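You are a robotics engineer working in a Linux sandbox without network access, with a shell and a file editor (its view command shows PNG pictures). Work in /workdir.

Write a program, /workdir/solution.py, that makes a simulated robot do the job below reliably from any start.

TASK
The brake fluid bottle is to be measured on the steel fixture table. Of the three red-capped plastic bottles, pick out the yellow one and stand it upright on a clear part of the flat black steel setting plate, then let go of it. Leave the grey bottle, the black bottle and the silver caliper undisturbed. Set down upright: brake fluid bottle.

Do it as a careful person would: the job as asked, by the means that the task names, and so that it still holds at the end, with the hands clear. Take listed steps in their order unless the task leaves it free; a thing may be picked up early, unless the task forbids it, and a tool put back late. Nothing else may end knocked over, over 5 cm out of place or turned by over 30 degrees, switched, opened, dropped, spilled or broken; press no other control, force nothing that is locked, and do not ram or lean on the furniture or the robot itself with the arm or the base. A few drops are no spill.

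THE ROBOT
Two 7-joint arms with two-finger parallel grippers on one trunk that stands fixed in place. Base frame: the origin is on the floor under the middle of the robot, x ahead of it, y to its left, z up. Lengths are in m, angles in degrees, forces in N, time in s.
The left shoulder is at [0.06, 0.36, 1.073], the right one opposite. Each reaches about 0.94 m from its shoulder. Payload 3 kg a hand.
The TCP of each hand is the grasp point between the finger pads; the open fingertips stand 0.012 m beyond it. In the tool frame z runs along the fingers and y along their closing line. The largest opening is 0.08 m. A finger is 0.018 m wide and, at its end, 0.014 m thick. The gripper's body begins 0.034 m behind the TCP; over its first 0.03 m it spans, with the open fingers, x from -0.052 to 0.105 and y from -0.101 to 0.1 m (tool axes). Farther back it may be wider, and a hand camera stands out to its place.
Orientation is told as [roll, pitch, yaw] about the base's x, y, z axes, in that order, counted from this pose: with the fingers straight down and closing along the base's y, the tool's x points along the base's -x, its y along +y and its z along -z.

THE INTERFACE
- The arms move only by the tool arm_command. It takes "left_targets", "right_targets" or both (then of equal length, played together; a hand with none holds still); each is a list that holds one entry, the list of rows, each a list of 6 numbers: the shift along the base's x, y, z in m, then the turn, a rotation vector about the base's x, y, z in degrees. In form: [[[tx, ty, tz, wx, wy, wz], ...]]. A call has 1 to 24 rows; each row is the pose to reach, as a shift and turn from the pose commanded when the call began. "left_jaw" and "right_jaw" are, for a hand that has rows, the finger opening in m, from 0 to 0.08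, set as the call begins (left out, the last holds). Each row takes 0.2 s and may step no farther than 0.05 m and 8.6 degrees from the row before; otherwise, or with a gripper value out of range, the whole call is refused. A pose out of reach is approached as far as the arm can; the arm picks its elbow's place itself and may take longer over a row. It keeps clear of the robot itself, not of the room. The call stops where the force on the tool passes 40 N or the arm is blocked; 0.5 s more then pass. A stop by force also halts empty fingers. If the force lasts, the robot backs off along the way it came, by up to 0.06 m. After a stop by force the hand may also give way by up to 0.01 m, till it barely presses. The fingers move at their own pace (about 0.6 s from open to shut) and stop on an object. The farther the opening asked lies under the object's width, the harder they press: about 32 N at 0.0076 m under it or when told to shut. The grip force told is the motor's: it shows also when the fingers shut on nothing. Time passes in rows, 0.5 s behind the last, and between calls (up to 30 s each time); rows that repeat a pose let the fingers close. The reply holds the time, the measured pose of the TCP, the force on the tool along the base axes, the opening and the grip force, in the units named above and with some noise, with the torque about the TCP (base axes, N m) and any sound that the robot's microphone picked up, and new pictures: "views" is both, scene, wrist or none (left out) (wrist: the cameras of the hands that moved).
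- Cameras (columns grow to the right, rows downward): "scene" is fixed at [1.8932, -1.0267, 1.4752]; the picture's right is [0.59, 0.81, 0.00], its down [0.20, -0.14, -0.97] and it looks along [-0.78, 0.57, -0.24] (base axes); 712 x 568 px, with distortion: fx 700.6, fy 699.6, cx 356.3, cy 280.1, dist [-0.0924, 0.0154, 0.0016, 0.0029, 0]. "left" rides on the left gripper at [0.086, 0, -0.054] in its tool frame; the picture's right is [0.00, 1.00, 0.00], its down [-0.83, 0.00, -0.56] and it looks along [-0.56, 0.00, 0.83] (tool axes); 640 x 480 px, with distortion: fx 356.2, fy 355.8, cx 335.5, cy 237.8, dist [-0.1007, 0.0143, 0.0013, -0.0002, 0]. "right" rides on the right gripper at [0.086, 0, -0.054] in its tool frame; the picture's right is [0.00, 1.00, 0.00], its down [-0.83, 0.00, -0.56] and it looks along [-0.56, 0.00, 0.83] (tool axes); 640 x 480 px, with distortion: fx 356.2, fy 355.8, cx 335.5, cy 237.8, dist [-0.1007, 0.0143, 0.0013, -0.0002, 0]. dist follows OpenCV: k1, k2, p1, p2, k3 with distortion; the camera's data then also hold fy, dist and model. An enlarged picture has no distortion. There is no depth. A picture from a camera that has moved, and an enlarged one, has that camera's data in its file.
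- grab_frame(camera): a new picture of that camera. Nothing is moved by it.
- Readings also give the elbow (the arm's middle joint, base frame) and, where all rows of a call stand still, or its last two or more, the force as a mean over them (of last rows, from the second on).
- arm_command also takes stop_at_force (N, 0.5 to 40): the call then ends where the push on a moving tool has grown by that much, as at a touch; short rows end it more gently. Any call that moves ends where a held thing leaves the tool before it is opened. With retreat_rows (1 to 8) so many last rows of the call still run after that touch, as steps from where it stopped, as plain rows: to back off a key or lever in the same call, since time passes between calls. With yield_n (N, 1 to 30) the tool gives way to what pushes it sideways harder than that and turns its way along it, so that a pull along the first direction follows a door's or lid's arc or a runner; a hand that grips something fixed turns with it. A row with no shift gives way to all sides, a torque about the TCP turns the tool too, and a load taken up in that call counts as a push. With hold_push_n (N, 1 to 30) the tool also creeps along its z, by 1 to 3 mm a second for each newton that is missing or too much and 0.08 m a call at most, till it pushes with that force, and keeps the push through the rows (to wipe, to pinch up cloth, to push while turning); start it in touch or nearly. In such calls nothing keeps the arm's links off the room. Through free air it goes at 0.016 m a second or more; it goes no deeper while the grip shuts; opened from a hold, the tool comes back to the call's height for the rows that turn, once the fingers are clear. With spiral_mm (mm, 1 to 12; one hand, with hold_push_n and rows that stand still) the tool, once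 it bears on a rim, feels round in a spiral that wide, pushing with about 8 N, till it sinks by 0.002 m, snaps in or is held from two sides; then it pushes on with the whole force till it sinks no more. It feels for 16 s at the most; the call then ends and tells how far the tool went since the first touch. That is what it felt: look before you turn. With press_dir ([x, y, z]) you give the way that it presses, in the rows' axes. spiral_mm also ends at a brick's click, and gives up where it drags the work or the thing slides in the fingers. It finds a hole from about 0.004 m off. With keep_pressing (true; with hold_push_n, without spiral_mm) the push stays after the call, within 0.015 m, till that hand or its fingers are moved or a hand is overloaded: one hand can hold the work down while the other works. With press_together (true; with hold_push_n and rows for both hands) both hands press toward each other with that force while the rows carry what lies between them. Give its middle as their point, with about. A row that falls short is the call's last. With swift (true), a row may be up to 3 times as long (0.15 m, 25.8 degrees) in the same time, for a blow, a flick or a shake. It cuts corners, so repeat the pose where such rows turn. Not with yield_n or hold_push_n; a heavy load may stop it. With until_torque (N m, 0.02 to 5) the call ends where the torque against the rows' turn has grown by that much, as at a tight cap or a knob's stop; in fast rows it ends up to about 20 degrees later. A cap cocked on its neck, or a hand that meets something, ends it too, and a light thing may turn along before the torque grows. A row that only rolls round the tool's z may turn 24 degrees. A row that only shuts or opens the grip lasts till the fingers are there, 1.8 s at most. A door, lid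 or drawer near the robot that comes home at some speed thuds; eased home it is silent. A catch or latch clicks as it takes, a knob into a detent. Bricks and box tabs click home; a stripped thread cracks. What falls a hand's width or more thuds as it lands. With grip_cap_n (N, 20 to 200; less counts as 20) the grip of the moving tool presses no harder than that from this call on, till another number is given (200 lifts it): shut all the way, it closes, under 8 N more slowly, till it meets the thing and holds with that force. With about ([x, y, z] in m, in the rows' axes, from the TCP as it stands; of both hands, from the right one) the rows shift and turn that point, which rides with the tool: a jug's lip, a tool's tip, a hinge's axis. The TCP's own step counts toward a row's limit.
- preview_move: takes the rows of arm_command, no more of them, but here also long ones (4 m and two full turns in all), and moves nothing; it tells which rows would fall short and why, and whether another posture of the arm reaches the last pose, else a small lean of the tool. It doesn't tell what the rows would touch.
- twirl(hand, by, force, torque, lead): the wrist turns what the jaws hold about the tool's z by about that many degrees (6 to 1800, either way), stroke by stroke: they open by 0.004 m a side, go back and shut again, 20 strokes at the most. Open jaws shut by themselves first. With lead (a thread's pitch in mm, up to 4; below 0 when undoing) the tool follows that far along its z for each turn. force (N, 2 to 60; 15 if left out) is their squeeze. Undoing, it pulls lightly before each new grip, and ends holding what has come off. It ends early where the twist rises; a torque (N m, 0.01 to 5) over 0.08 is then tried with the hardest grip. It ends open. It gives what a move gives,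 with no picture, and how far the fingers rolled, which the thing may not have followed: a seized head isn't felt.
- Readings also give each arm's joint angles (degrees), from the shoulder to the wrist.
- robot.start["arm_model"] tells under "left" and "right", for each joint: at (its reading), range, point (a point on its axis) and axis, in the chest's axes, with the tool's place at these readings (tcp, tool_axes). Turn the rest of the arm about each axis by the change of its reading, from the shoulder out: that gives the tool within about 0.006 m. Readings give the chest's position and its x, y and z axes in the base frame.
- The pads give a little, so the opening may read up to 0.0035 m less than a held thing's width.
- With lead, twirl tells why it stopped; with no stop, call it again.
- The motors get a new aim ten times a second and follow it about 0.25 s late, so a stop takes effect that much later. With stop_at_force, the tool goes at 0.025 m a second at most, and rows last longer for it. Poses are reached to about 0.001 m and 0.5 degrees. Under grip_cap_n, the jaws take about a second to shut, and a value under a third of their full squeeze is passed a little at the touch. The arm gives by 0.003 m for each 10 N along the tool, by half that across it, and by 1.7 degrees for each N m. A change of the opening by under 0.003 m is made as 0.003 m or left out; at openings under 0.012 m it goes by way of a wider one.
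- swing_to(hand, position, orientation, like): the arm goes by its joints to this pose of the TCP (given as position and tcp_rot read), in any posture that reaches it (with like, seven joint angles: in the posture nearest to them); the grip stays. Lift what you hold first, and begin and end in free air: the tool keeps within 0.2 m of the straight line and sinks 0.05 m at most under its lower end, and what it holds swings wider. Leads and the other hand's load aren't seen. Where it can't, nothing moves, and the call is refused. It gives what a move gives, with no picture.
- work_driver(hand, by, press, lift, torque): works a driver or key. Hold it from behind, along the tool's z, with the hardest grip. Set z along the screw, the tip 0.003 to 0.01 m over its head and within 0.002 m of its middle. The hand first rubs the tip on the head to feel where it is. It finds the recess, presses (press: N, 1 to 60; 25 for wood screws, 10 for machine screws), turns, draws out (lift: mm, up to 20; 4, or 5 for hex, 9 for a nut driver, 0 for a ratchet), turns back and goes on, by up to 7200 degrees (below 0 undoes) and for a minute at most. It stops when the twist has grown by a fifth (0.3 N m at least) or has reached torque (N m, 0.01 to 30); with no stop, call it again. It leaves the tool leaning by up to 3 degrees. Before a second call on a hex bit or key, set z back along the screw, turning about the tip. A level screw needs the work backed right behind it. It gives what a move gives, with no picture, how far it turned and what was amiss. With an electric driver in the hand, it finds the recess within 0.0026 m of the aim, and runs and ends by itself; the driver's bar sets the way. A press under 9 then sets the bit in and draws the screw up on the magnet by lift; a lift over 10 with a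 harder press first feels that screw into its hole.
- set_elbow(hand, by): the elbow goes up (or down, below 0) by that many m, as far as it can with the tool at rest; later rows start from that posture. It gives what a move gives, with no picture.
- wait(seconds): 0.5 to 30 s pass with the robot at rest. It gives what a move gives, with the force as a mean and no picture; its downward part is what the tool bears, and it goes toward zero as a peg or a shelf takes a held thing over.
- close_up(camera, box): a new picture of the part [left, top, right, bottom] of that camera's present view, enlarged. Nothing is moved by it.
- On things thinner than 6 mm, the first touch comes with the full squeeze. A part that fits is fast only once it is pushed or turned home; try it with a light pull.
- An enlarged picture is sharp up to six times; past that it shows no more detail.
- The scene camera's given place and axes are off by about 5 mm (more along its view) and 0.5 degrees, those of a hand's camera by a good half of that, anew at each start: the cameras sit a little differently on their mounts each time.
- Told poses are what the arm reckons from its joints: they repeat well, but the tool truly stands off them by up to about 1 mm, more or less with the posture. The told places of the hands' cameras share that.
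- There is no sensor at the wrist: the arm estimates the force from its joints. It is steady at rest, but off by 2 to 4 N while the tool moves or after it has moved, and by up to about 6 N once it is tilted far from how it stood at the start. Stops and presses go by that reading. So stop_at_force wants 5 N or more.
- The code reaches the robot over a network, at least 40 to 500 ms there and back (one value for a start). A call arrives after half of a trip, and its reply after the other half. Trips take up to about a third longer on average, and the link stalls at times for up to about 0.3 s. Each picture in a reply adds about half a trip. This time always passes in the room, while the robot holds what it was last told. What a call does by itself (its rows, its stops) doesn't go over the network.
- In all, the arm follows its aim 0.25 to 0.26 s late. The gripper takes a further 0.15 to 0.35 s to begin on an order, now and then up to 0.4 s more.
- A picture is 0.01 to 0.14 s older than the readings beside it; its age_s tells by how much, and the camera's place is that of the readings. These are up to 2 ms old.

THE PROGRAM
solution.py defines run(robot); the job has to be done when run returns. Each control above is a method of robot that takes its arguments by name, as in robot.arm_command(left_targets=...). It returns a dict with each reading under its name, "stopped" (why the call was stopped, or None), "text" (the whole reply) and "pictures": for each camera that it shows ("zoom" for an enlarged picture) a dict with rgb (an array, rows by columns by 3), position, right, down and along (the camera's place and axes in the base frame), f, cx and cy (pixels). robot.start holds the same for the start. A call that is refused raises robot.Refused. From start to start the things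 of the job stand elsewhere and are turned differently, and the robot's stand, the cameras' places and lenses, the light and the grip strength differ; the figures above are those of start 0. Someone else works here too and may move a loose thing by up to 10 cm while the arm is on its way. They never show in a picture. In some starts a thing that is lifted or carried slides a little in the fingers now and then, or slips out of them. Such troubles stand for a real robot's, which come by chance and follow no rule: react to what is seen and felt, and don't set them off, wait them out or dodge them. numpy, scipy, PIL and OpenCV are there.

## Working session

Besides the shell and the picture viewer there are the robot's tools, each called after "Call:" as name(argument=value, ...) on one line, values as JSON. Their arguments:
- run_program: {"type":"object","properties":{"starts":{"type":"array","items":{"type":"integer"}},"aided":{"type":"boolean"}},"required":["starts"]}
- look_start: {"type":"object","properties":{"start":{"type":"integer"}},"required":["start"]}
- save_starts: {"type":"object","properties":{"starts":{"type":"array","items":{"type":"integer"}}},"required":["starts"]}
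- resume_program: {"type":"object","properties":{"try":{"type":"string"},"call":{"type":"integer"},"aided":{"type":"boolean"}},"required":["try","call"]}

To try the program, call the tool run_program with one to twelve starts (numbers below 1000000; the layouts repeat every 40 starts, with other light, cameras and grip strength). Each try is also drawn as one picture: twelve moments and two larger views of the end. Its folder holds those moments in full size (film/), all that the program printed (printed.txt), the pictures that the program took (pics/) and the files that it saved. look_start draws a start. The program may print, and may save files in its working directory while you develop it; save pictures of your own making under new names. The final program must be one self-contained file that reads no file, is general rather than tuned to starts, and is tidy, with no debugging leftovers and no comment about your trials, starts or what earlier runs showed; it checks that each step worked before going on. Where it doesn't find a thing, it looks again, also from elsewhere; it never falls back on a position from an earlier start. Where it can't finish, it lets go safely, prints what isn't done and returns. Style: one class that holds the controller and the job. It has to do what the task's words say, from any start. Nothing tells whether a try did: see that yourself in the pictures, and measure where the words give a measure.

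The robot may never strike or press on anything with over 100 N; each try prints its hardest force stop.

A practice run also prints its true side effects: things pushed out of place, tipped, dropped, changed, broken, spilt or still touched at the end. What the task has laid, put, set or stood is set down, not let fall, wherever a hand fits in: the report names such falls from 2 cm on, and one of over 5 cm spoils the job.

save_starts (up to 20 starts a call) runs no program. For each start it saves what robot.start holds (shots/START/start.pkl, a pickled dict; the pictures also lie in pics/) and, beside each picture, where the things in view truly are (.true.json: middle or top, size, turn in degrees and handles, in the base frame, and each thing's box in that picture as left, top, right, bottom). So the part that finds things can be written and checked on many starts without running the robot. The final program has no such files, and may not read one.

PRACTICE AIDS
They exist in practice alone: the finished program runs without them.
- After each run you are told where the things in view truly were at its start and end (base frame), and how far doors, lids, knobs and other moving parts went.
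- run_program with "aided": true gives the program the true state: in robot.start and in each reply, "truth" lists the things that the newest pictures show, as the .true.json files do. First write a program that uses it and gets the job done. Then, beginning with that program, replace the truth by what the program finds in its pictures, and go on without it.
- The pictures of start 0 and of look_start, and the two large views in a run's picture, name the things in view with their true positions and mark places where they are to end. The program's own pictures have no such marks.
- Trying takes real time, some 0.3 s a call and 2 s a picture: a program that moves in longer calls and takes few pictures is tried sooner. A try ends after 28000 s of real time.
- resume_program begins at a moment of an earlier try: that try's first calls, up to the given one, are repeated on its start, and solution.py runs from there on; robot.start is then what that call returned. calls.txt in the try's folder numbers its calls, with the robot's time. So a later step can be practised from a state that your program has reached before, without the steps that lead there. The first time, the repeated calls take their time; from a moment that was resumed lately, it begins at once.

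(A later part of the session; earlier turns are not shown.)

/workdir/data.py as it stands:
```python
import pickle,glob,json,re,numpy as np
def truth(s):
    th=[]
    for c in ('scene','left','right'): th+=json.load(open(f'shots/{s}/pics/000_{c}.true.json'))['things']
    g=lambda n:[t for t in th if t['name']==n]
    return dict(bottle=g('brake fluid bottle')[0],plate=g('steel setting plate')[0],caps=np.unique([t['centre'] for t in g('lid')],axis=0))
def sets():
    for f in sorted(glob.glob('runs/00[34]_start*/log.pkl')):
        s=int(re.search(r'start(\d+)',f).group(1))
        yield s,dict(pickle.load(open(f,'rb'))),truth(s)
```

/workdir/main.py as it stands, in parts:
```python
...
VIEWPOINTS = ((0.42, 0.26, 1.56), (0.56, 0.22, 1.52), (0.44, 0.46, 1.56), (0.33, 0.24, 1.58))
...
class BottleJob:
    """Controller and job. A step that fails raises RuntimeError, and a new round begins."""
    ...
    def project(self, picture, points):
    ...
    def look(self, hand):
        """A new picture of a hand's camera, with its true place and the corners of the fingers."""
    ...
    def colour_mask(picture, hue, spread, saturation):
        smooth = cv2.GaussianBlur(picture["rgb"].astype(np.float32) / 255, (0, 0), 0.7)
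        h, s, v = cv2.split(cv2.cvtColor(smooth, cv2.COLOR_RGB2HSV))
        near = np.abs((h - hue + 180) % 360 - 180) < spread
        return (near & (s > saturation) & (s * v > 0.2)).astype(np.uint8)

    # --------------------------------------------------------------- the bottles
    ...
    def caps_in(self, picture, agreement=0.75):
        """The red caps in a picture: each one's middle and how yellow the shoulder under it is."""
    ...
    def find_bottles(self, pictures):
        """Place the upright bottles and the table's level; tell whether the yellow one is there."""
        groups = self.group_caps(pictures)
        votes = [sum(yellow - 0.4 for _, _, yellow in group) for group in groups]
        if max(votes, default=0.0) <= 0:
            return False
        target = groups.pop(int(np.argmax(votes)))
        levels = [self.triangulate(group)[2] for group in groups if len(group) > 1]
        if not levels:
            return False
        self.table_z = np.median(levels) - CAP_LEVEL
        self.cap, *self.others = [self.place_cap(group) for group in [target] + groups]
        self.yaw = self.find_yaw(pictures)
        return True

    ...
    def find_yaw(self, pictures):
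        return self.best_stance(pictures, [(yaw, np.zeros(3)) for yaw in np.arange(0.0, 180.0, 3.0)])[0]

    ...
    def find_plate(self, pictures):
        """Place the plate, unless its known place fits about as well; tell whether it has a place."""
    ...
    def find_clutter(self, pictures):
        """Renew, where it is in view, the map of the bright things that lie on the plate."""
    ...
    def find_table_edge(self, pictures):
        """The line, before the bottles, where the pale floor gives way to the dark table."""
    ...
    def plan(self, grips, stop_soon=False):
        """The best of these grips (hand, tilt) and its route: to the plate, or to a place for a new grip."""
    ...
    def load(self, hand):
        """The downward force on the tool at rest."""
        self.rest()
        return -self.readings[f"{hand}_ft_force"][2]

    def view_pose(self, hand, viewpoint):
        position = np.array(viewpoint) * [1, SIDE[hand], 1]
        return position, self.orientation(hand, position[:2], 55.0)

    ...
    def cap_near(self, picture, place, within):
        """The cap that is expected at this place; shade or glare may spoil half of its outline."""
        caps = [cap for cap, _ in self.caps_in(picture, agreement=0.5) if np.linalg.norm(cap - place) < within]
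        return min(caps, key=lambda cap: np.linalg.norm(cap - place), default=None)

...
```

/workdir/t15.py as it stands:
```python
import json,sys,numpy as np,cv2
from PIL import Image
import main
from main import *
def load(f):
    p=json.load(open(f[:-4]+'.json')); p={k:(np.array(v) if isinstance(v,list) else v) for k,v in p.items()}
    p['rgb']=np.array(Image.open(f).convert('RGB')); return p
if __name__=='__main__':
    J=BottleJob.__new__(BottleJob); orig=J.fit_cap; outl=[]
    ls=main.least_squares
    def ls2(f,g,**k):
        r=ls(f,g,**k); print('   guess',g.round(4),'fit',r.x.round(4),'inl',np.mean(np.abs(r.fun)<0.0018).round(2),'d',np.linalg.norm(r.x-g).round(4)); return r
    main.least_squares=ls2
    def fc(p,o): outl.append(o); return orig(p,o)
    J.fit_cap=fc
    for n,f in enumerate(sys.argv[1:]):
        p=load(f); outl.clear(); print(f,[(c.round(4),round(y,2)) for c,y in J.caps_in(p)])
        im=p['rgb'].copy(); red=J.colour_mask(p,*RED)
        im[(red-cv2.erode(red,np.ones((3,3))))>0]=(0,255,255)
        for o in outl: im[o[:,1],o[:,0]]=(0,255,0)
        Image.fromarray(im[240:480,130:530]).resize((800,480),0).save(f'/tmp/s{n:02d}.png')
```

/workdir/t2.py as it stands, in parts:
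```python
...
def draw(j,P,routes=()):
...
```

View /workdir/m.png

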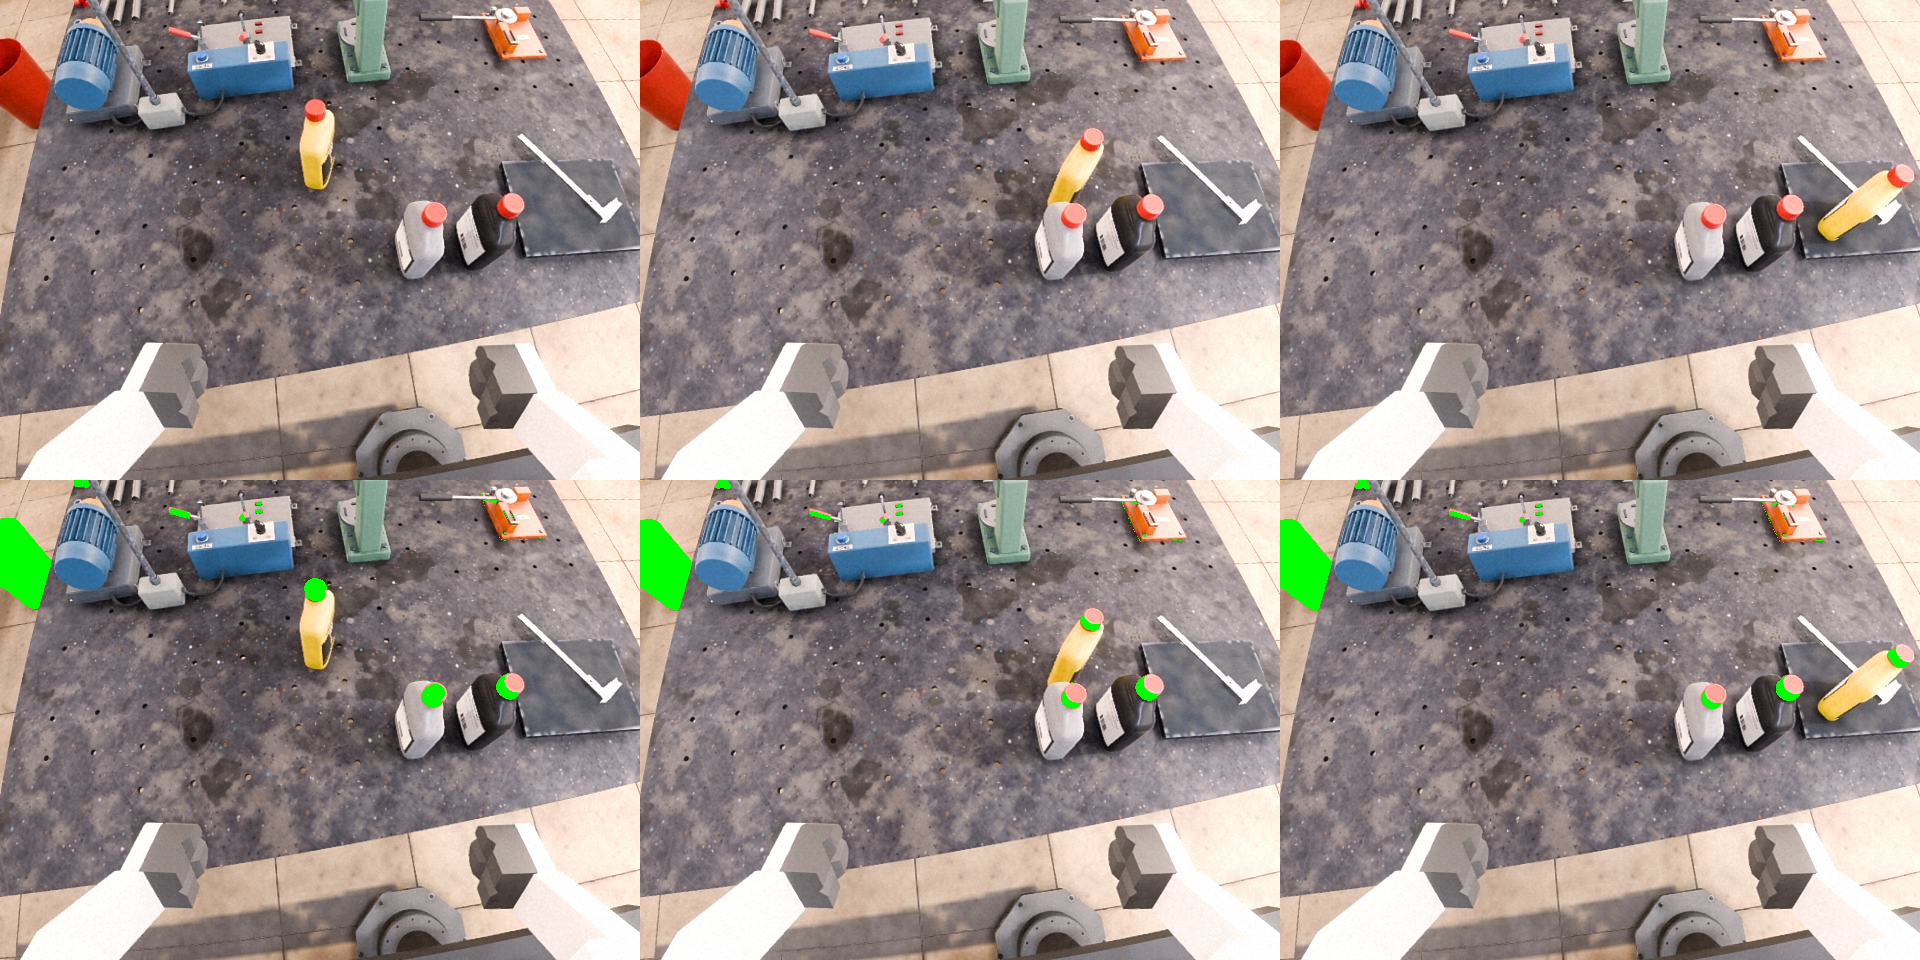

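```bash
cd /workdir && python - <<'EOF'
s=open('main.py').read()
def rep(a,b):
    global s
    assert s.count(a)==1,a
    s=s.replace(a,b)
rep("""        return (near & (s > saturation) & (s * v > 0.2)).astype(np.uint8)
""","""        least = saturation * np.interp(v, [0.8, 0.95], [1.0, 0.65])  # bright light washes colours out
        return (near & (s > least) & (s * v > 0.2)).astype(np.uint8)
""")
rep("sum(yellow - 0.4 for","sum(yellow - 0.2 for")
open('main.py','w').write(s)
EOF
cat > t21.py <<'EOF'
import glob,sys,numpy as np,cv2,collections
import main, main_v14
from t15 import load
from multiprocessing import Pool
from scipy.optimize import least_squares as ls
def one(f):
    p=load(f); out=[]
    for M in (main_v14,main):
        J=M.BottleJob.__new__(M.BottleJob); rec=[]
        def ls2(fn,g,**k):
            r=ls(fn,g,**k); d=np.linalg.norm(g-p['position']); rec.append((d,np.mean(np.abs(r.fun)<max(.0006+d/p['f'],.0018)),*r.x)); return r
        M.least_squares=ls2
        out.append((J.caps_in(p),rec))
    return f,p['position'][2],out
if __name__=='__main__':
    fs=[f for g in ('00[568]','01[23679]','02?') for f in sorted(glob.glob(f'runs/{g}_*/pics/*t.png')) if '/000_' not in f]
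    R=Pool(2).map(one,fs,20); A=[]; ch=collections.defaultdict(list); Y=[[],[]]; Z=[[],[]]
    for f,z,(o,n) in R:
        if z<1.4:
            a,b=[min(x[1],default=(9,0,0,0,0)) for x in (o,n)]
            if b[0]>0.2 or b[1]<.7: print('near trouble',f,a[:2],b[:2])
            else: A.append((a[1],b[1],*(np.array(b[2:])-a[2:])*1e3))
        else:
            good=[[(c,y) for c,y in x[0] if abs(c[2]-1.12)<.09] for x in (o,n)]
            if len(good[0])!=len(good[1]): ch[len(good[1])-len(good[0])].append(f[5:8]+f[14:].replace('/pics','')[:-4])
            if len(n[0])-len(good[1])>len(o[0])-len(good[0]) or len(good[1])>3: ch['false'].append(f[5:])
            for k in (0,1): Y[k]+=[y for c,y in good[k]]; Z[k]+=[c[2] for c,y in good[k]]
    np.set_printoptions(precision=2,suppress=True,linewidth=150); print(len(R),len(A)); print(np.percentile(np.array(A),[0,1,50,99,100],axis=0))
    for k,v in ch.items(): print(k,len(v),v[:12])
    for k in (0,1): print(np.histogram(Y[k],[0,.05,.1,.2,.3,.4,.5,.7,1.01])[0],'z sd mm %.1f'%(np.std(Z[k])*1e3))
EOF
time OMP_NUM_THREADS=1 python t21.py
cat > t22.py <<'EOF'
import pickle,glob,numpy as np,main,main_v14
E=[]
for f in sorted(glob.glob('runs/00[568]_*/looks.pkl')+glob.glob('runs/01[679]_*/looks.pkl')):
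    for h,p,R,tr in pickle.load(open(f,'rb')):
        if not tr or len(tr)<4 or tr[2]>1 or R[h+'_finger_gap']<.07 or abs(R[h+'_position'][2]-1.175)>.012: continue
        e=[]
        for M in (main_v14,main):
            J=M.BottleJob.__new__(M.BottleJob); J.cap=J.cap_near(p,np.array(tr[0])+[0,0,.104],.03)
            e.append(abs((J.find_yaw([p])-tr[1]+90)%180-90))
        E.append(e)
print(len(E),np.percentile(E,[50,90,100],axis=0).T)
EOF
python t22.py
```

```text
2688 1395
[[ 0.75  0.75 -0.01 -0.22 -0.01]
 [ 0.82  0.82 -0.   -0.    0.  ]
 [ 1.    1.    0.    0.    0.  ]
 [ 1.    1.    0.01  0.    0.02]
 [ 1.    1.    0.22  0.03  0.31]]
1 11 ['00846/176_left', '0086/005_right', '00882/053_left', '01335/094_left', '01336/049_right', '021150/125_left', '023147/075_left', '023147/088_left', '023148/057_left', '023148/067_left', '023148/092_left']
-1 4 ['01336/059_right', '022134/005_right', '023144/005_right', '023144/077_right']
false 1 ['019_start110/pics/156_right.png']
3 1 ['023147/041_left']
2 2 ['023147/044_left', '023147/085_left']
[2244    1    2    5   10   16   52  378] z sd mm 14.0
[2253    0    1    4    5    8   21  430] z sd mm 13.9
67 [[2.  4.  6. ]
 [2.  4.4 6. ]]
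real	1m41.170s
user	2m34.832s
sys	0m44.486s
```

```bash
cd /workdir && python - <<'EOF'
import glob,numpy as np,cv2,main,main_v14
from PIL import Image
from t15 import load
cols=[]
for f in ('013_start36/pics/059_right','022_start134/pics/005_right','023_start144/pics/005_right','023_start144/pics/077_right','019_start110/pics/156_right'):
    p=load(f'runs/{f}.png'); C=[]; ims=[p['rgb']]
    for M in (main_v14,main):
        J=M.BottleJob.__new__(M.BottleJob); orig=J.fit_cap; outl=[]
        def fc(p,o,a): outl.append(o); return orig(p,o,a)
        J.fit_cap=fc; C.append([c for c,y in J.caps_in(p)])
        im=p['rgb'].copy(); im[J.colour_mask(p,*M.RED)>0]=(0,160,0)
        for o in outl: im[o[:,1],o[:,0]]=(0,0,255)
        ims.append(im)
    C.sort(key=len); c=[c for c in C[1] if all(np.linalg.norm(c-k)>.04 for k in C[0])][0]; u,v=J.project(p,c).astype(int); print(f,c.round(2),u,v)
    u,v=np.clip(u,30,610),np.clip(v,30,450)
    cols.append(np.vstack([im[v-30:v+30,u-30:u+30] for im in ims]))
Image.fromarray(np.hstack(cols)).resize((1200,720),0).save('m.png')
EOF
```

```text
013_start36/pics/059_right [0.72 0.31 1.09] 69 169
022_start134/pics/005_right [0.72 0.48 1.08] 5 163
023_start144/pics/005_right [0.64 0.45 1.07] 5 201
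023_start144/pics/077_right [0.65 0.4  1.12] 81 121Traceback (most recent call last):
  File "<stdin>", line 14, in <module>
IndexError: list index out of range
```

View /workdir/m.png

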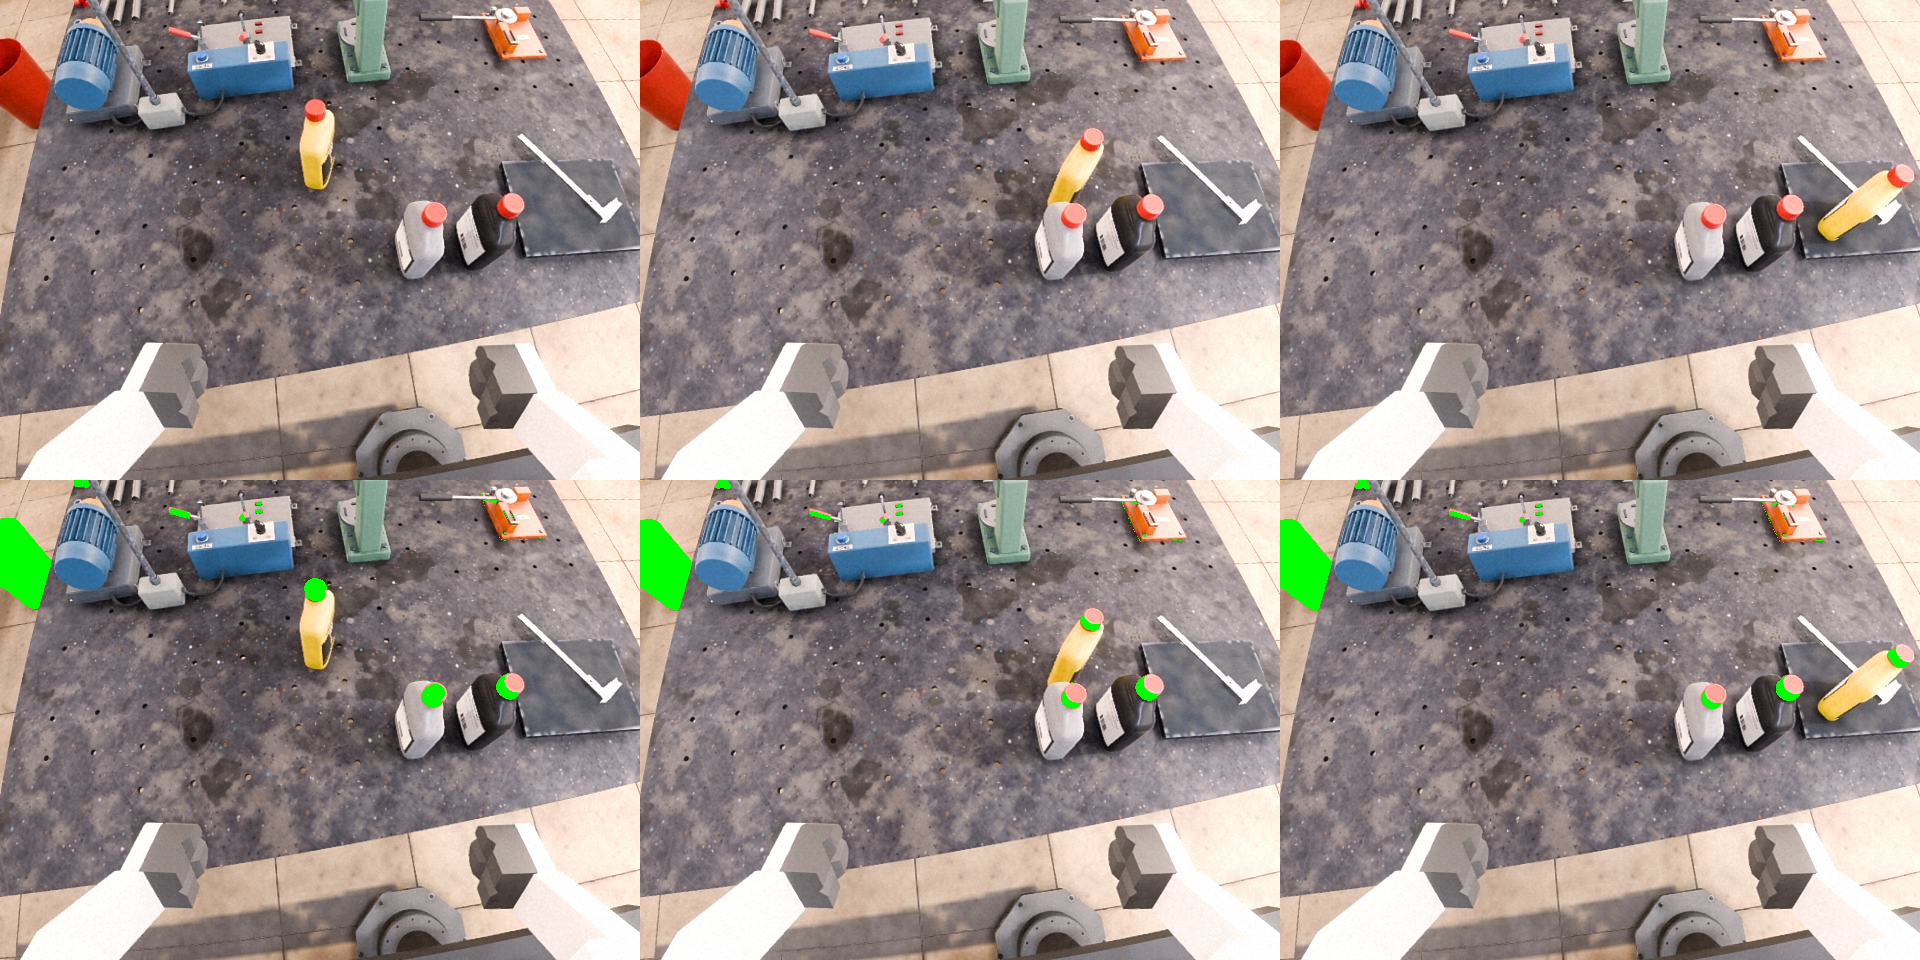

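```bash
cd /workdir && python - <<'EOF'
import glob,numpy as np,cv2,main,main_v14
from PIL import Image
from t15 import load
cols=[]
for f,u,v in (('013_start36/pics/059_right',69,169),('023_start144/pics/077_right',81,121),('023_start147/pics/041_left',510,207)):
    p=load(f'runs/{f}.png'); ims=[p['rgb']]
    for M in (main_v14,main):
        J=M.BottleJob.__new__(M.BottleJob); orig=J.fit_cap; outl=[]
        def fc(p,o,a): outl.append(o); return orig(p,o,a)
        J.fit_cap=fc; J.caps_in(p)
        im=p['rgb'].copy(); im[J.colour_mask(p,*M.RED)>0]=(0,160,0)
        for o in outl: im[o[:,1],o[:,0]]=(0,0,255)
        ims.append(im)
    cols.append(np.hstack([im[v-30:v+30,u-30:u+30] for im in ims]))
Image.fromarray(np.vstack(cols)).resize((720,720),0).save('m2.png')
EOF
cat > t23.py <<'EOF'
import pickle,glob,re,numpy as np,cv2,sys
import main as M, main_v14 as O
from data import truth
from t15 import load
from multiprocessing import Pool
class Rb: pass
V={'as is':(1,1,1),'bright':(1.6,1.6,1.6),'dark':(.55,.55,.55),'warm':(1.12,1,.86),'cold':(.88,1,1.14)}
def alter(p,g):
    x=(p['rgb']/255.)**2.2; x=np.arctanh(np.minimum(x,.995))*g
    return dict(p,rgb=(np.tanh(x)**(1/2.2)*255).round().astype(np.uint8))
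def one(d):
    n=int(re.findall(r'start(\d+)',d)[0]); s=n%40; T=truth(s); out={}
    fs=[f for f in sorted(glob.glob(d+'/pics/*t.png')) if '/000_' not in f][:2]
    for name,g in V.items():
      for X in (O,M):
        r=Rb(); r.start=pickle.load(open(f'shots/{s}/start.pkl','rb')); j=X.BottleJob(r)
        j.pose=lambda h:j.view_pose(h,X.VIEWPOINTS[0]); r.grab_frame=lambda camera:{'pictures':{camera:alter(load([f for f in fs if camera in f][0]),g)}}
        if X is O: P=[j.look(h) for h in X.SIDE]
        if not j.find_bottles(P): e='nobottle'
        elif len(j.others)!=2: e=f'others{len(j.others)}'
        elif not j.find_plate(P): e='noplate'
        else:
            j.find_clutter(P); a=np.linalg.norm(j.cap[:2]-T['bottle']['centre'][:2]); b=np.linalg.norm(j.plate[:2]-T['plate']['centre'][:2]); c=j.clutter.sum()
            e=f'WRONG{a:.3f},{b:.3f},{c}' if a>.015 or b>.02 or not 600<c<1800 else ''
        out[name,X.__name__]=e and f'{n}:{e}'
    return out
if __name__=='__main__':
    R=Pool(2).map(one,sorted(glob.glob('runs/02[0-3]_*')))
    for k in R[0]: print(k,[r[k] for r in R if r[k]])
EOF
time OMP_NUM_THREADS=1 python t23.py
```

```text
('as is', 'main_v14') ['124:WRONG0.004,0.004,6554']
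('as is', 'main') ['124:WRONG0.004,0.004,6554']
('bright', 'main_v14') ['124:WRONG0.003,0.004,6673', '130:nobottle', '143:nobottle', '144:nobottle', '147:nobottle', '148:nobottle']
('bright', 'main') ['124:WRONG0.003,0.004,6697']
('dark', 'main_v14') ['124:WRONG0.004,0.004,5714', '150:others3', '144:nobottle']
('dark', 'main') ['124:WRONG0.004,0.004,5714', '150:others3', '144:nobottle']
('warm', 'main_v14') ['124:WRONG0.003,0.004,5869']
('warm', 'main') ['124:WRONG0.003,0.004,5869']
('cold', 'main_v14') ['122:nobottle', '124:WRONG0.004,0.004,5130', '125:nobottle', '130:nobottle', '144:nobottle', '148:nobottle']
('cold', 'main') ['124:WRONG0.004,0.004,5130', '148:nobottle']
real	1m15.803s
user	2m18.265s
sys	0m10.434s
```

View /workdir/m2.png

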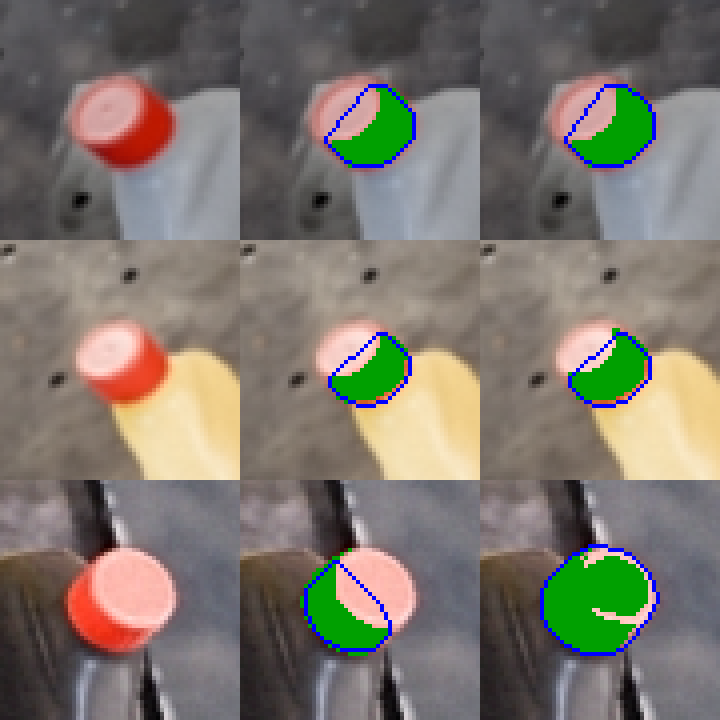

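```bash
cd /workdir && python - <<'EOF'
from t23 import *
from t2 import draw
ims=[]
for d,name in (('runs/020_start124','as is'),('runs/021_start150','dark')):
    n=int(re.findall(r'start(\d+)',d)[0]); s=n%40; g=V[name]; X=M
    fs=[f for f in sorted(glob.glob(d+'/pics/*t.png')) if '/000_' not in f][:2]
    r=Rb(); r.start=pickle.load(open(f'shots/{s}/start.pkl','rb')); j=X.BottleJob(r)
    j.pose=lambda h:j.view_pose(h,X.VIEWPOINTS[0]); r.grab_frame=lambda camera:{'pictures':{camera:alter(load([f for f in fs if camera in f][0]),g)}}
    P=[j.look(h) for h in X.SIDE]; j.find_bottles(P); j.find_plate(P); j.find_clutter(P); j.find_table_edge(P)
    print(n,j.cap.round(3),np.round(j.others,3).tolist()); [print('  ',[(c.round(3).tolist(),round(float(y),2)) for c,y in j.caps_in(p)]) for p in P]
    h,t,rt=j.plan([(h,t) for h in X.SIDE for t in X.TILTS]); print(h,t)
    ims.append(np.hstack([draw(j,p,[(h,rt)]) for p in P]))
cv2.imwrite('m2.png',cv2.resize(np.vstack(ims)[...,::-1],None,fx=1.4,fy=1.4))
EOF
```

```text
124 [0.563 0.442 1.113] [[0.571, 0.15, 1.113], [0.57, 0.009, 1.112]]
   [([0.564, 0.443, 1.109], 0.93), ([0.576, 0.147, 1.1], 0.0), ([0.566, 0.02, 1.135], 0.0)]
   [([0.568, 0.008, 1.114], 0.0), ([0.57, 0.15, 1.112], 0.0)]
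left 32.0
150 [0.975 0.303 1.123] [[0.744, 0.102, 1.12], [0.745, -0.038, 1.118], [1.114, -0.381, 1.119]]
   [([0.752, 0.098, 1.107], 0.0), ([0.738, -0.031, 1.129], 0.0), ([0.971, 0.302, 1.126], 0.83)]
   [([0.75, -0.035, 1.111], 0.0), ([0.753, 0.112, 1.105], 0.0), ([0.98, 0.307, 1.119], 0.83), ([1.051, -0.37, 1.169], 0.0)]
left 58.0
```

View /workdir/m2.png

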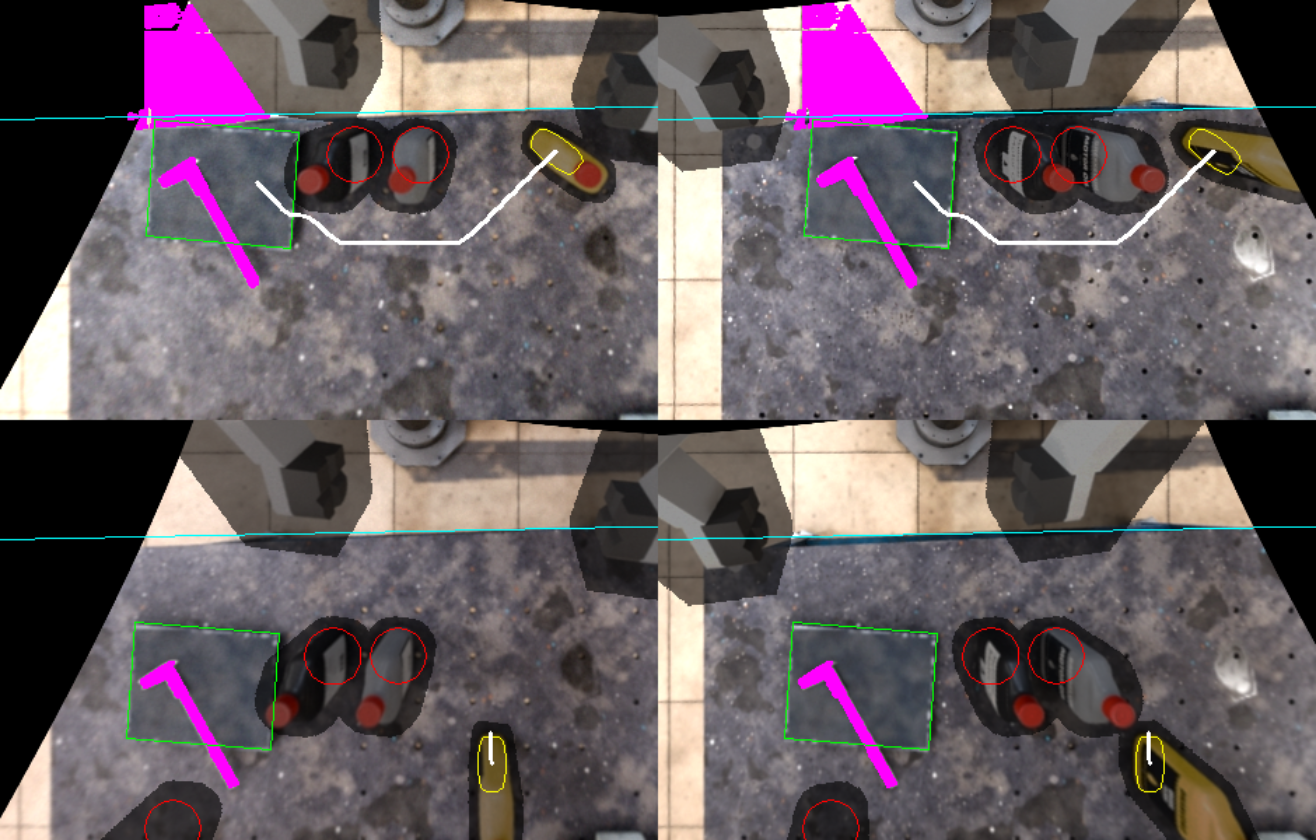

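```bash
cd /workdir && cp main.py solution.py && cp main.py main_v15.py && diff main_v14.py solution.py; python -m pyflakes solution.py 2>&1 | head; awk 'length>120' solution.py; grep -nE "open\(|pickle|truth|^class |^def |^import|^from" solution.py; wc -l solution.py
```

```text
231c231,232
<         return (near & (s > saturation) & (s * v > 0.2)).astype(np.uint8)
---
>         least = saturation * np.interp(v, [0.8, 0.95], [1.0, 0.65])  # bright light washes colours out
>         return (near & (s > least) & (s * v > 0.2)).astype(np.uint8)
326c327
<         votes = [sum(yellow - 0.4 for _, _, yellow in group) for group in groups]
---
>         votes = [sum(yellow - 0.2 for _, _, yellow in group) for group in groups]
python3.13: No module named pyflakes
7:import cv2
8:import numpy as np
9:from scipy import ndimage, sparse
10:from scipy.optimize import least_squares, minimize
11:from scipy.sparse.csgraph import dijkstra
12:from scipy.spatial.transform import Rotation
60:class BottleJob:
862:def run(robot):
863 solution.py
```

Call:
run_program(starts=[160,161,162,163,164,165,166,167,168,169])

```text
start 160: the program ran to its end; ended at 99 s after 45 calls; force stops 0; side effects: none; picture: runs/024_start160/film.png
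truly, at the start (base frame, m): brake fluid bottle middle [0.631, 0.34, 1.011], turned 45.0 degrees; steel setting plate middle [0.659, -0.323, 0.909], turned -4.0 degrees; lid middle [0.631, 0.34, 1.115], turned 45.0 degrees; lid middle [0.591, 0.1, 1.115], turned 0.0 degrees; motor oil bottle middle [0.591, 0.1, 1.011], turned 0.0 degrees; lid middle [0.591, -0.04, 1.115], turned 0.0 degrees; caliper slide middle [0.643, -0.389, 0.923], slid to 0.0 (shut 0.0, open 0.14); vernier caliper middle [0.745, -0.342, 0.92], turned 29.0 degrees; motor oil bottle middle [0.591, -0.04, 1.011], turned 0.0 degrees
truly, at the end (base frame, m): brake fluid bottle middle [0.65, -0.256, 1.029], turned 4.0 degrees; steel setting plate middle [0.659, -0.323, 0.909], turned -4.0 degrees
truly, parts that move: caliper slide slides from 0 (shut) to 140 (open) mm: 0 at the start, 0 to 0 on the way, 0 at the end
Done: the brake fluid bottle stands upright on a clear part of the plate.

start 161: the program ran to its end; ended at 241 s after 121 calls; force stops 0; side effects: none; picture: runs/024_start161/film.png
truly, at the start (base frame, m): brake fluid bottle middle [0.894, 0.177, 1.011], turned -163.0 degrees; steel setting plate middle [0.767, -0.504, 0.909], turned -4.0 degrees; lid middle [0.7, -0.082, 1.115], turned 0.0 degrees; lid middle [0.7, -0.222, 1.115], turned 0.0 degrees; motor oil bottle middle [0.7, -0.222, 1.011], turned 0.0 degrees; motor oil bottle middle [0.7, -0.082, 1.011], turned 0.0 degrees; lid middle [0.894, 0.177, 1.115], turned -163.0 degrees; caliper slide middle [0.751, -0.57, 0.923], slid to 0.0 (shut 0.0, open 0.14); vernier caliper middle [0.853, -0.523, 0.92], turned 29.0 degrees
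truly, at the end (base frame, m): brake fluid bottle middle [0.748, -0.431, 1.029], turned 150.0 degrees; steel setting plate middle [0.767, -0.504, 0.909], turned -4.0 degrees
truly, parts that move: caliper slide slides from 0 (shut) to 140 (open) mm: 0 at the start, 0 to 0 on the way, 0 at the end; fixture power switch turns from 0 (shut) to 90 (open) degrees: 0 at the start, 0 to 0 on the way, 0 at the end; arbor press lever turns from 0 (shut) to 85 (open) degrees: -0 at the start, -0 to -0 on the way, -0 at the end
The bottle has slid in the fingers; it is set down at the next safe place.
The bottle has slid in the fingers; it is set down at the next safe place.
Starting over: the bottle has slipped from the fingers
Done: the brake fluid bottle stands upright on a clear part of the plate.

start 162: the program ran to its end; ended at 88 s after 45 calls; force stops 0; side effects: none; picture: runs/024_start162/film.png
truly, at the start (base frame, m): brake fluid bottle middle [0.744, 0.37, 1.011], turned 55.0 degrees; steel setting plate middle [0.767, -0.235, 0.909], turned -4.0 degrees; lid middle [0.7, 0.048, 1.115], turned 0.0 degrees; lid middle [0.7, 0.188, 1.115], turned 0.0 degrees; lid middle [0.744, 0.37, 1.115], turned 54.0 degrees; motor oil bottle middle [0.7, 0.048, 1.011], turned 0.0 degrees; motor oil bottle middle [0.7, 0.188, 1.011], turned 0.0 degrees; caliper slide middle [0.751, -0.301, 0.923], slid to 0.0 (shut 0.0, open 0.14); vernier caliper middle [0.853, -0.254, 0.92], turned 29.0 degrees
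truly, at the end (base frame, m): brake fluid bottle middle [0.748, -0.16, 1.029], turned 22.0 degrees; steel setting plate middle [0.767, -0.235, 0.909], turned -4.0 degrees
truly, parts that move: caliper slide slides from 0 (shut) to 140 (open) mm: 0 at the start, 0 to 0 on the way, 0 at the end; fixture power switch turns from 0 (shut) to 90 (open) degrees: 0 at the start, 0 to 0 on the way, 0 at the end; arbor press lever turns from 0 (shut) to 85 (open) degrees: -0 at the start, -0 to -0 on the way, -0 at the end
Done: the brake fluid bottle stands upright on a clear part of the plate.

start 163: the program ran to its end; ended at 87 s after 45 calls; force stops 0; side effects: none; picture: runs/024_start163/film.png
truly, at the start (base frame, m): brake fluid bottle middle [0.805, 0.285, 1.011], turned -16.0 degrees; steel setting plate middle [0.655, -0.273, 0.909], turned -4.0 degrees; lid middle [0.588, 0.15, 1.115], turned 0.0 degrees; lid middle [0.588, 0.01, 1.115], turned 0.0 degrees; lid middle [0.805, 0.285, 1.115], turned -16.0 degrees; motor oil bottle middle [0.588, 0.15, 1.011], turned 0.0 degrees; caliper slide middle [0.639, -0.339, 0.923], slid to 0.0 (shut 0.0, open 0.14); motor oil bottle middle [0.588, 0.01, 1.011], turned 0.0 degrees; vernier caliper middle [0.741, -0.292, 0.92], turned 29.0 degrees
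truly, at the end (base frame, m): brake fluid bottle middle [0.63, -0.207, 1.029], turned -59.0 degrees; steel setting plate middle [0.655, -0.273, 0.909], turned -4.0 degrees
truly, parts that move: caliper slide slides from 0 (shut) to 140 (open) mm: 0 at the start, 0 to 0 on the way, 0 at the end
Done: the brake fluid bottle stands upright on a clear part of the plate.

start 164: the program ran to its end; ended at 96 s after 49 calls; force stops 0; side effects: none; picture: runs/024_start164/film.png
truly, at the start (base frame, m): brake fluid bottle middle [0.56, 0.44, 1.011], turned 56.0 degrees; steel setting plate middle [0.636, -0.273, 0.909], turned -4.0 degrees; lid middle [0.569, 0.15, 1.115], turned 0.0 degrees; lid middle [0.569, 0.01, 1.115], turned 0.0 degrees; lid middle [0.56, 0.44, 1.115], turned 56.0 degrees; motor oil bottle middle [0.569, 0.15, 1.011], turned 0.0 degrees; motor oil bottle middle [0.569, 0.01, 1.011], turned 0.0 degrees; vernier caliper middle [0.722, -0.292, 0.92], turned 29.0 degrees; caliper slide middle [0.62, -0.339, 0.923], slid to 0.0 (shut 0.0, open 0.14)
truly, at the end (base frame, m): brake fluid bottle middle [0.64, -0.201, 1.029], turned -3.0 degrees; steel setting plate middle [0.636, -0.273, 0.909], turned -4.0 degrees
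truly, parts that move: caliper slide slides from 0 (shut) to 140 (open) mm: 0 at the start, 0 to 0 on the way, 0 at the end
Done: the brake fluid bottle stands upright on a clear part of the plate.

start 165: the program ran to its end; ended at 78 s after 41 calls; force stops 0; side effects: none; picture: runs/024_start165/film.png
truly, at the start (base frame, m): brake fluid bottle middle [0.52, 0.031, 1.011], turned -85.0 degrees; steel setting plate middle [0.717, -0.414, 0.909], turned -4.0 degrees; lid middle [0.65, -0.131, 1.115], turned 0.0 degrees; caliper slide middle [0.701, -0.48, 0.923], slid to 0.0 (shut 0.0, open 0.14); vernier caliper middle [0.803, -0.433, 0.92], turned 29.0 degrees; motor oil bottle middle [0.65, -0.131, 1.011], turned 0.0 degrees
truly, at the end (base frame, m): brake fluid bottle middle [0.699, -0.359, 1.029], turned -128.0 degrees; steel setting plate middle [0.717, -0.414, 0.909], turned -4.0 degrees
truly, parts that move: caliper slide slides from 0 (shut) to 140 (open) mm: 0 at the start, 0 to 0 on the way, 0 at the end
Done: the brake fluid bottle stands upright on a clear part of the plate.

start 166: the program ran to its end; ended at 149 s after 74 calls; force stops 0; side effects: none; picture: runs/024_start166/film.png
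truly, at the start (base frame, m): brake fluid bottle middle [0.778, 0.359, 1.011], turned -153.0 degrees; steel setting plate middle [0.767, -0.381, 0.909], turned -4.0 degrees; lid middle [0.778, 0.359, 1.115], turned -153.0 degrees; lid middle [0.7, -0.099, 1.115], turned 0.0 degrees; lid middle [0.7, 0.041, 1.115], turned 0.0 degrees; motor oil bottle middle [0.7, -0.099, 1.011], turned 0.0 degrees; motor oil bottle middle [0.7, 0.041, 1.011], turned 0.0 degrees; caliper slide middle [0.751, -0.447, 0.923], slid to 0.0 (shut 0.0, open 0.14)
truly, at the end (base frame, m): brake fluid bottle middle [0.748, -0.309, 1.029], turned 150.0 degrees; steel setting plate middle [0.767, -0.381, 0.909], turned -4.0 degrees
truly, parts that move: caliper slide slides from 0 (shut) to 140 (open) mm: 0 at the start, 0 to 0 on the way, 0 at the end
Done: the brake fluid bottle stands upright on a clear part of the plate.

start 167: the program ran to its end; ended at 86 s after 41 calls; force stops 0; side effects: none; picture: runs/024_start167/film.png
truly, at the start (base frame, m): brake fluid bottle middle [0.769, 0.108, 1.011], turned 75.0 degrees; steel setting plate middle [0.717, -0.398, 0.909], turned -4.0 degrees; lid middle [0.65, 0.025, 1.115], turned 0.0 degrees; lid middle [0.65, -0.115, 1.115], turned 0.0 degrees; motor oil bottle middle [0.65, 0.025, 1.011], turned 0.0 degrees; lid middle [0.769, 0.108, 1.115], turned 75.0 degrees; motor oil bottle middle [0.65, -0.115, 1.011], turned 0.0 degrees; caliper slide middle [0.701, -0.464, 0.923], slid to 0.0 (shut 0.0, open 0.14)
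truly, at the end (base frame, m): brake fluid bottle middle [0.7, -0.351, 1.029], turned 45.0 degrees; steel setting plate middle [0.717, -0.398, 0.909], turned -4.0 degrees
truly, parts that move: caliper slide slides from 0 (shut) to 140 (open) mm: 0 at the start, 0 to 0 on the way, 0 at the end
Done: the brake fluid bottle stands upright on a clear part of the plate.

start 168: the program ran to its end; ended at 179 s after 78 calls; force stops 0; side effects: none; picture: runs/024_start168/film.png
truly, at the start (base frame, m): brake fluid bottle middle [0.891, 0.386, 1.011], turned -153.0 degrees; steel setting plate middle [0.785, -0.273, 0.909], turned -4.0 degrees; lid middle [0.718, 0.15, 1.115], turned 0.0 degrees; motor oil bottle middle [0.718, 0.15, 1.011], turned 0.0 degrees; lid middle [0.718, 0.01, 1.115], turned 0.0 degrees; lid middle [0.891, 0.386, 1.115], turned -153.0 degrees; motor oil bottle middle [0.718, 0.01, 1.011], turned 0.0 degrees; caliper slide middle [0.769, -0.339, 0.923], slid to 0.0 (shut 0.0, open 0.14); vernier caliper middle [0.871, -0.292, 0.92], turned 29.0 degrees
truly, at the end (base frame, m): brake fluid bottle middle [0.772, -0.2, 1.029], turned 159.0 degrees; steel setting plate middle [0.785, -0.273, 0.909], turned -4.0 degrees
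truly, parts that move: caliper slide slides from 0 (shut) to 140 (open) mm: 0 at the start, 0 to 0 on the way, 0 at the end; fixture power switch turns from 0 (shut) to 90 (open) degrees: 0 at the start, 0 to 0 on the way, 0 at the end; fixture test button slides from 0 (shut) to 5 (open) mm: -0 at the start, -0 to -0 on the way, -0 at the end
Done: the brake fluid bottle stands upright on a clear part of the plate.

start 169: the program ran to its end; ended at 154 s after 74 calls; force stops 0; side effects: none; picture: runs/024_start169/film.png
truly, at the start (base frame, m): brake fluid bottle middle [0.741, 0.045, 1.011], turned 120.0 degrees; steel setting plate middle [0.817, -0.543, 0.909], turned -4.0 degrees; lid middle [0.75, -0.26, 1.115], turned 0.0 degrees; lid middle [0.741, 0.045, 1.115], turned 120.0 degrees; lid middle [0.75, -0.12, 1.115], turned 0.0 degrees; motor oil bottle middle [0.75, -0.26, 1.011], turned 0.0 degrees; motor oil bottle middle [0.75, -0.12, 1.011], turned 0.0 degrees; caliper slide middle [0.801, -0.609, 0.923], slid to 0.0 (shut 0.0, open 0.14)
truly, at the end (base frame, m): brake fluid bottle middle [0.767, -0.49, 1.029], turned 84.0 degrees; steel setting plate middle [0.817, -0.543, 0.909], turned -4.0 degrees
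truly, parts that move: caliper slide slides from 0 (shut) to 140 (open) mm: 0 at the start, 0 to 0 on the way, 0 at the end
The bottle has slid in the fingers; it is set down at the next safe place.
Done: the brake fluid bottle stands upright on a clear part of the plate.
```

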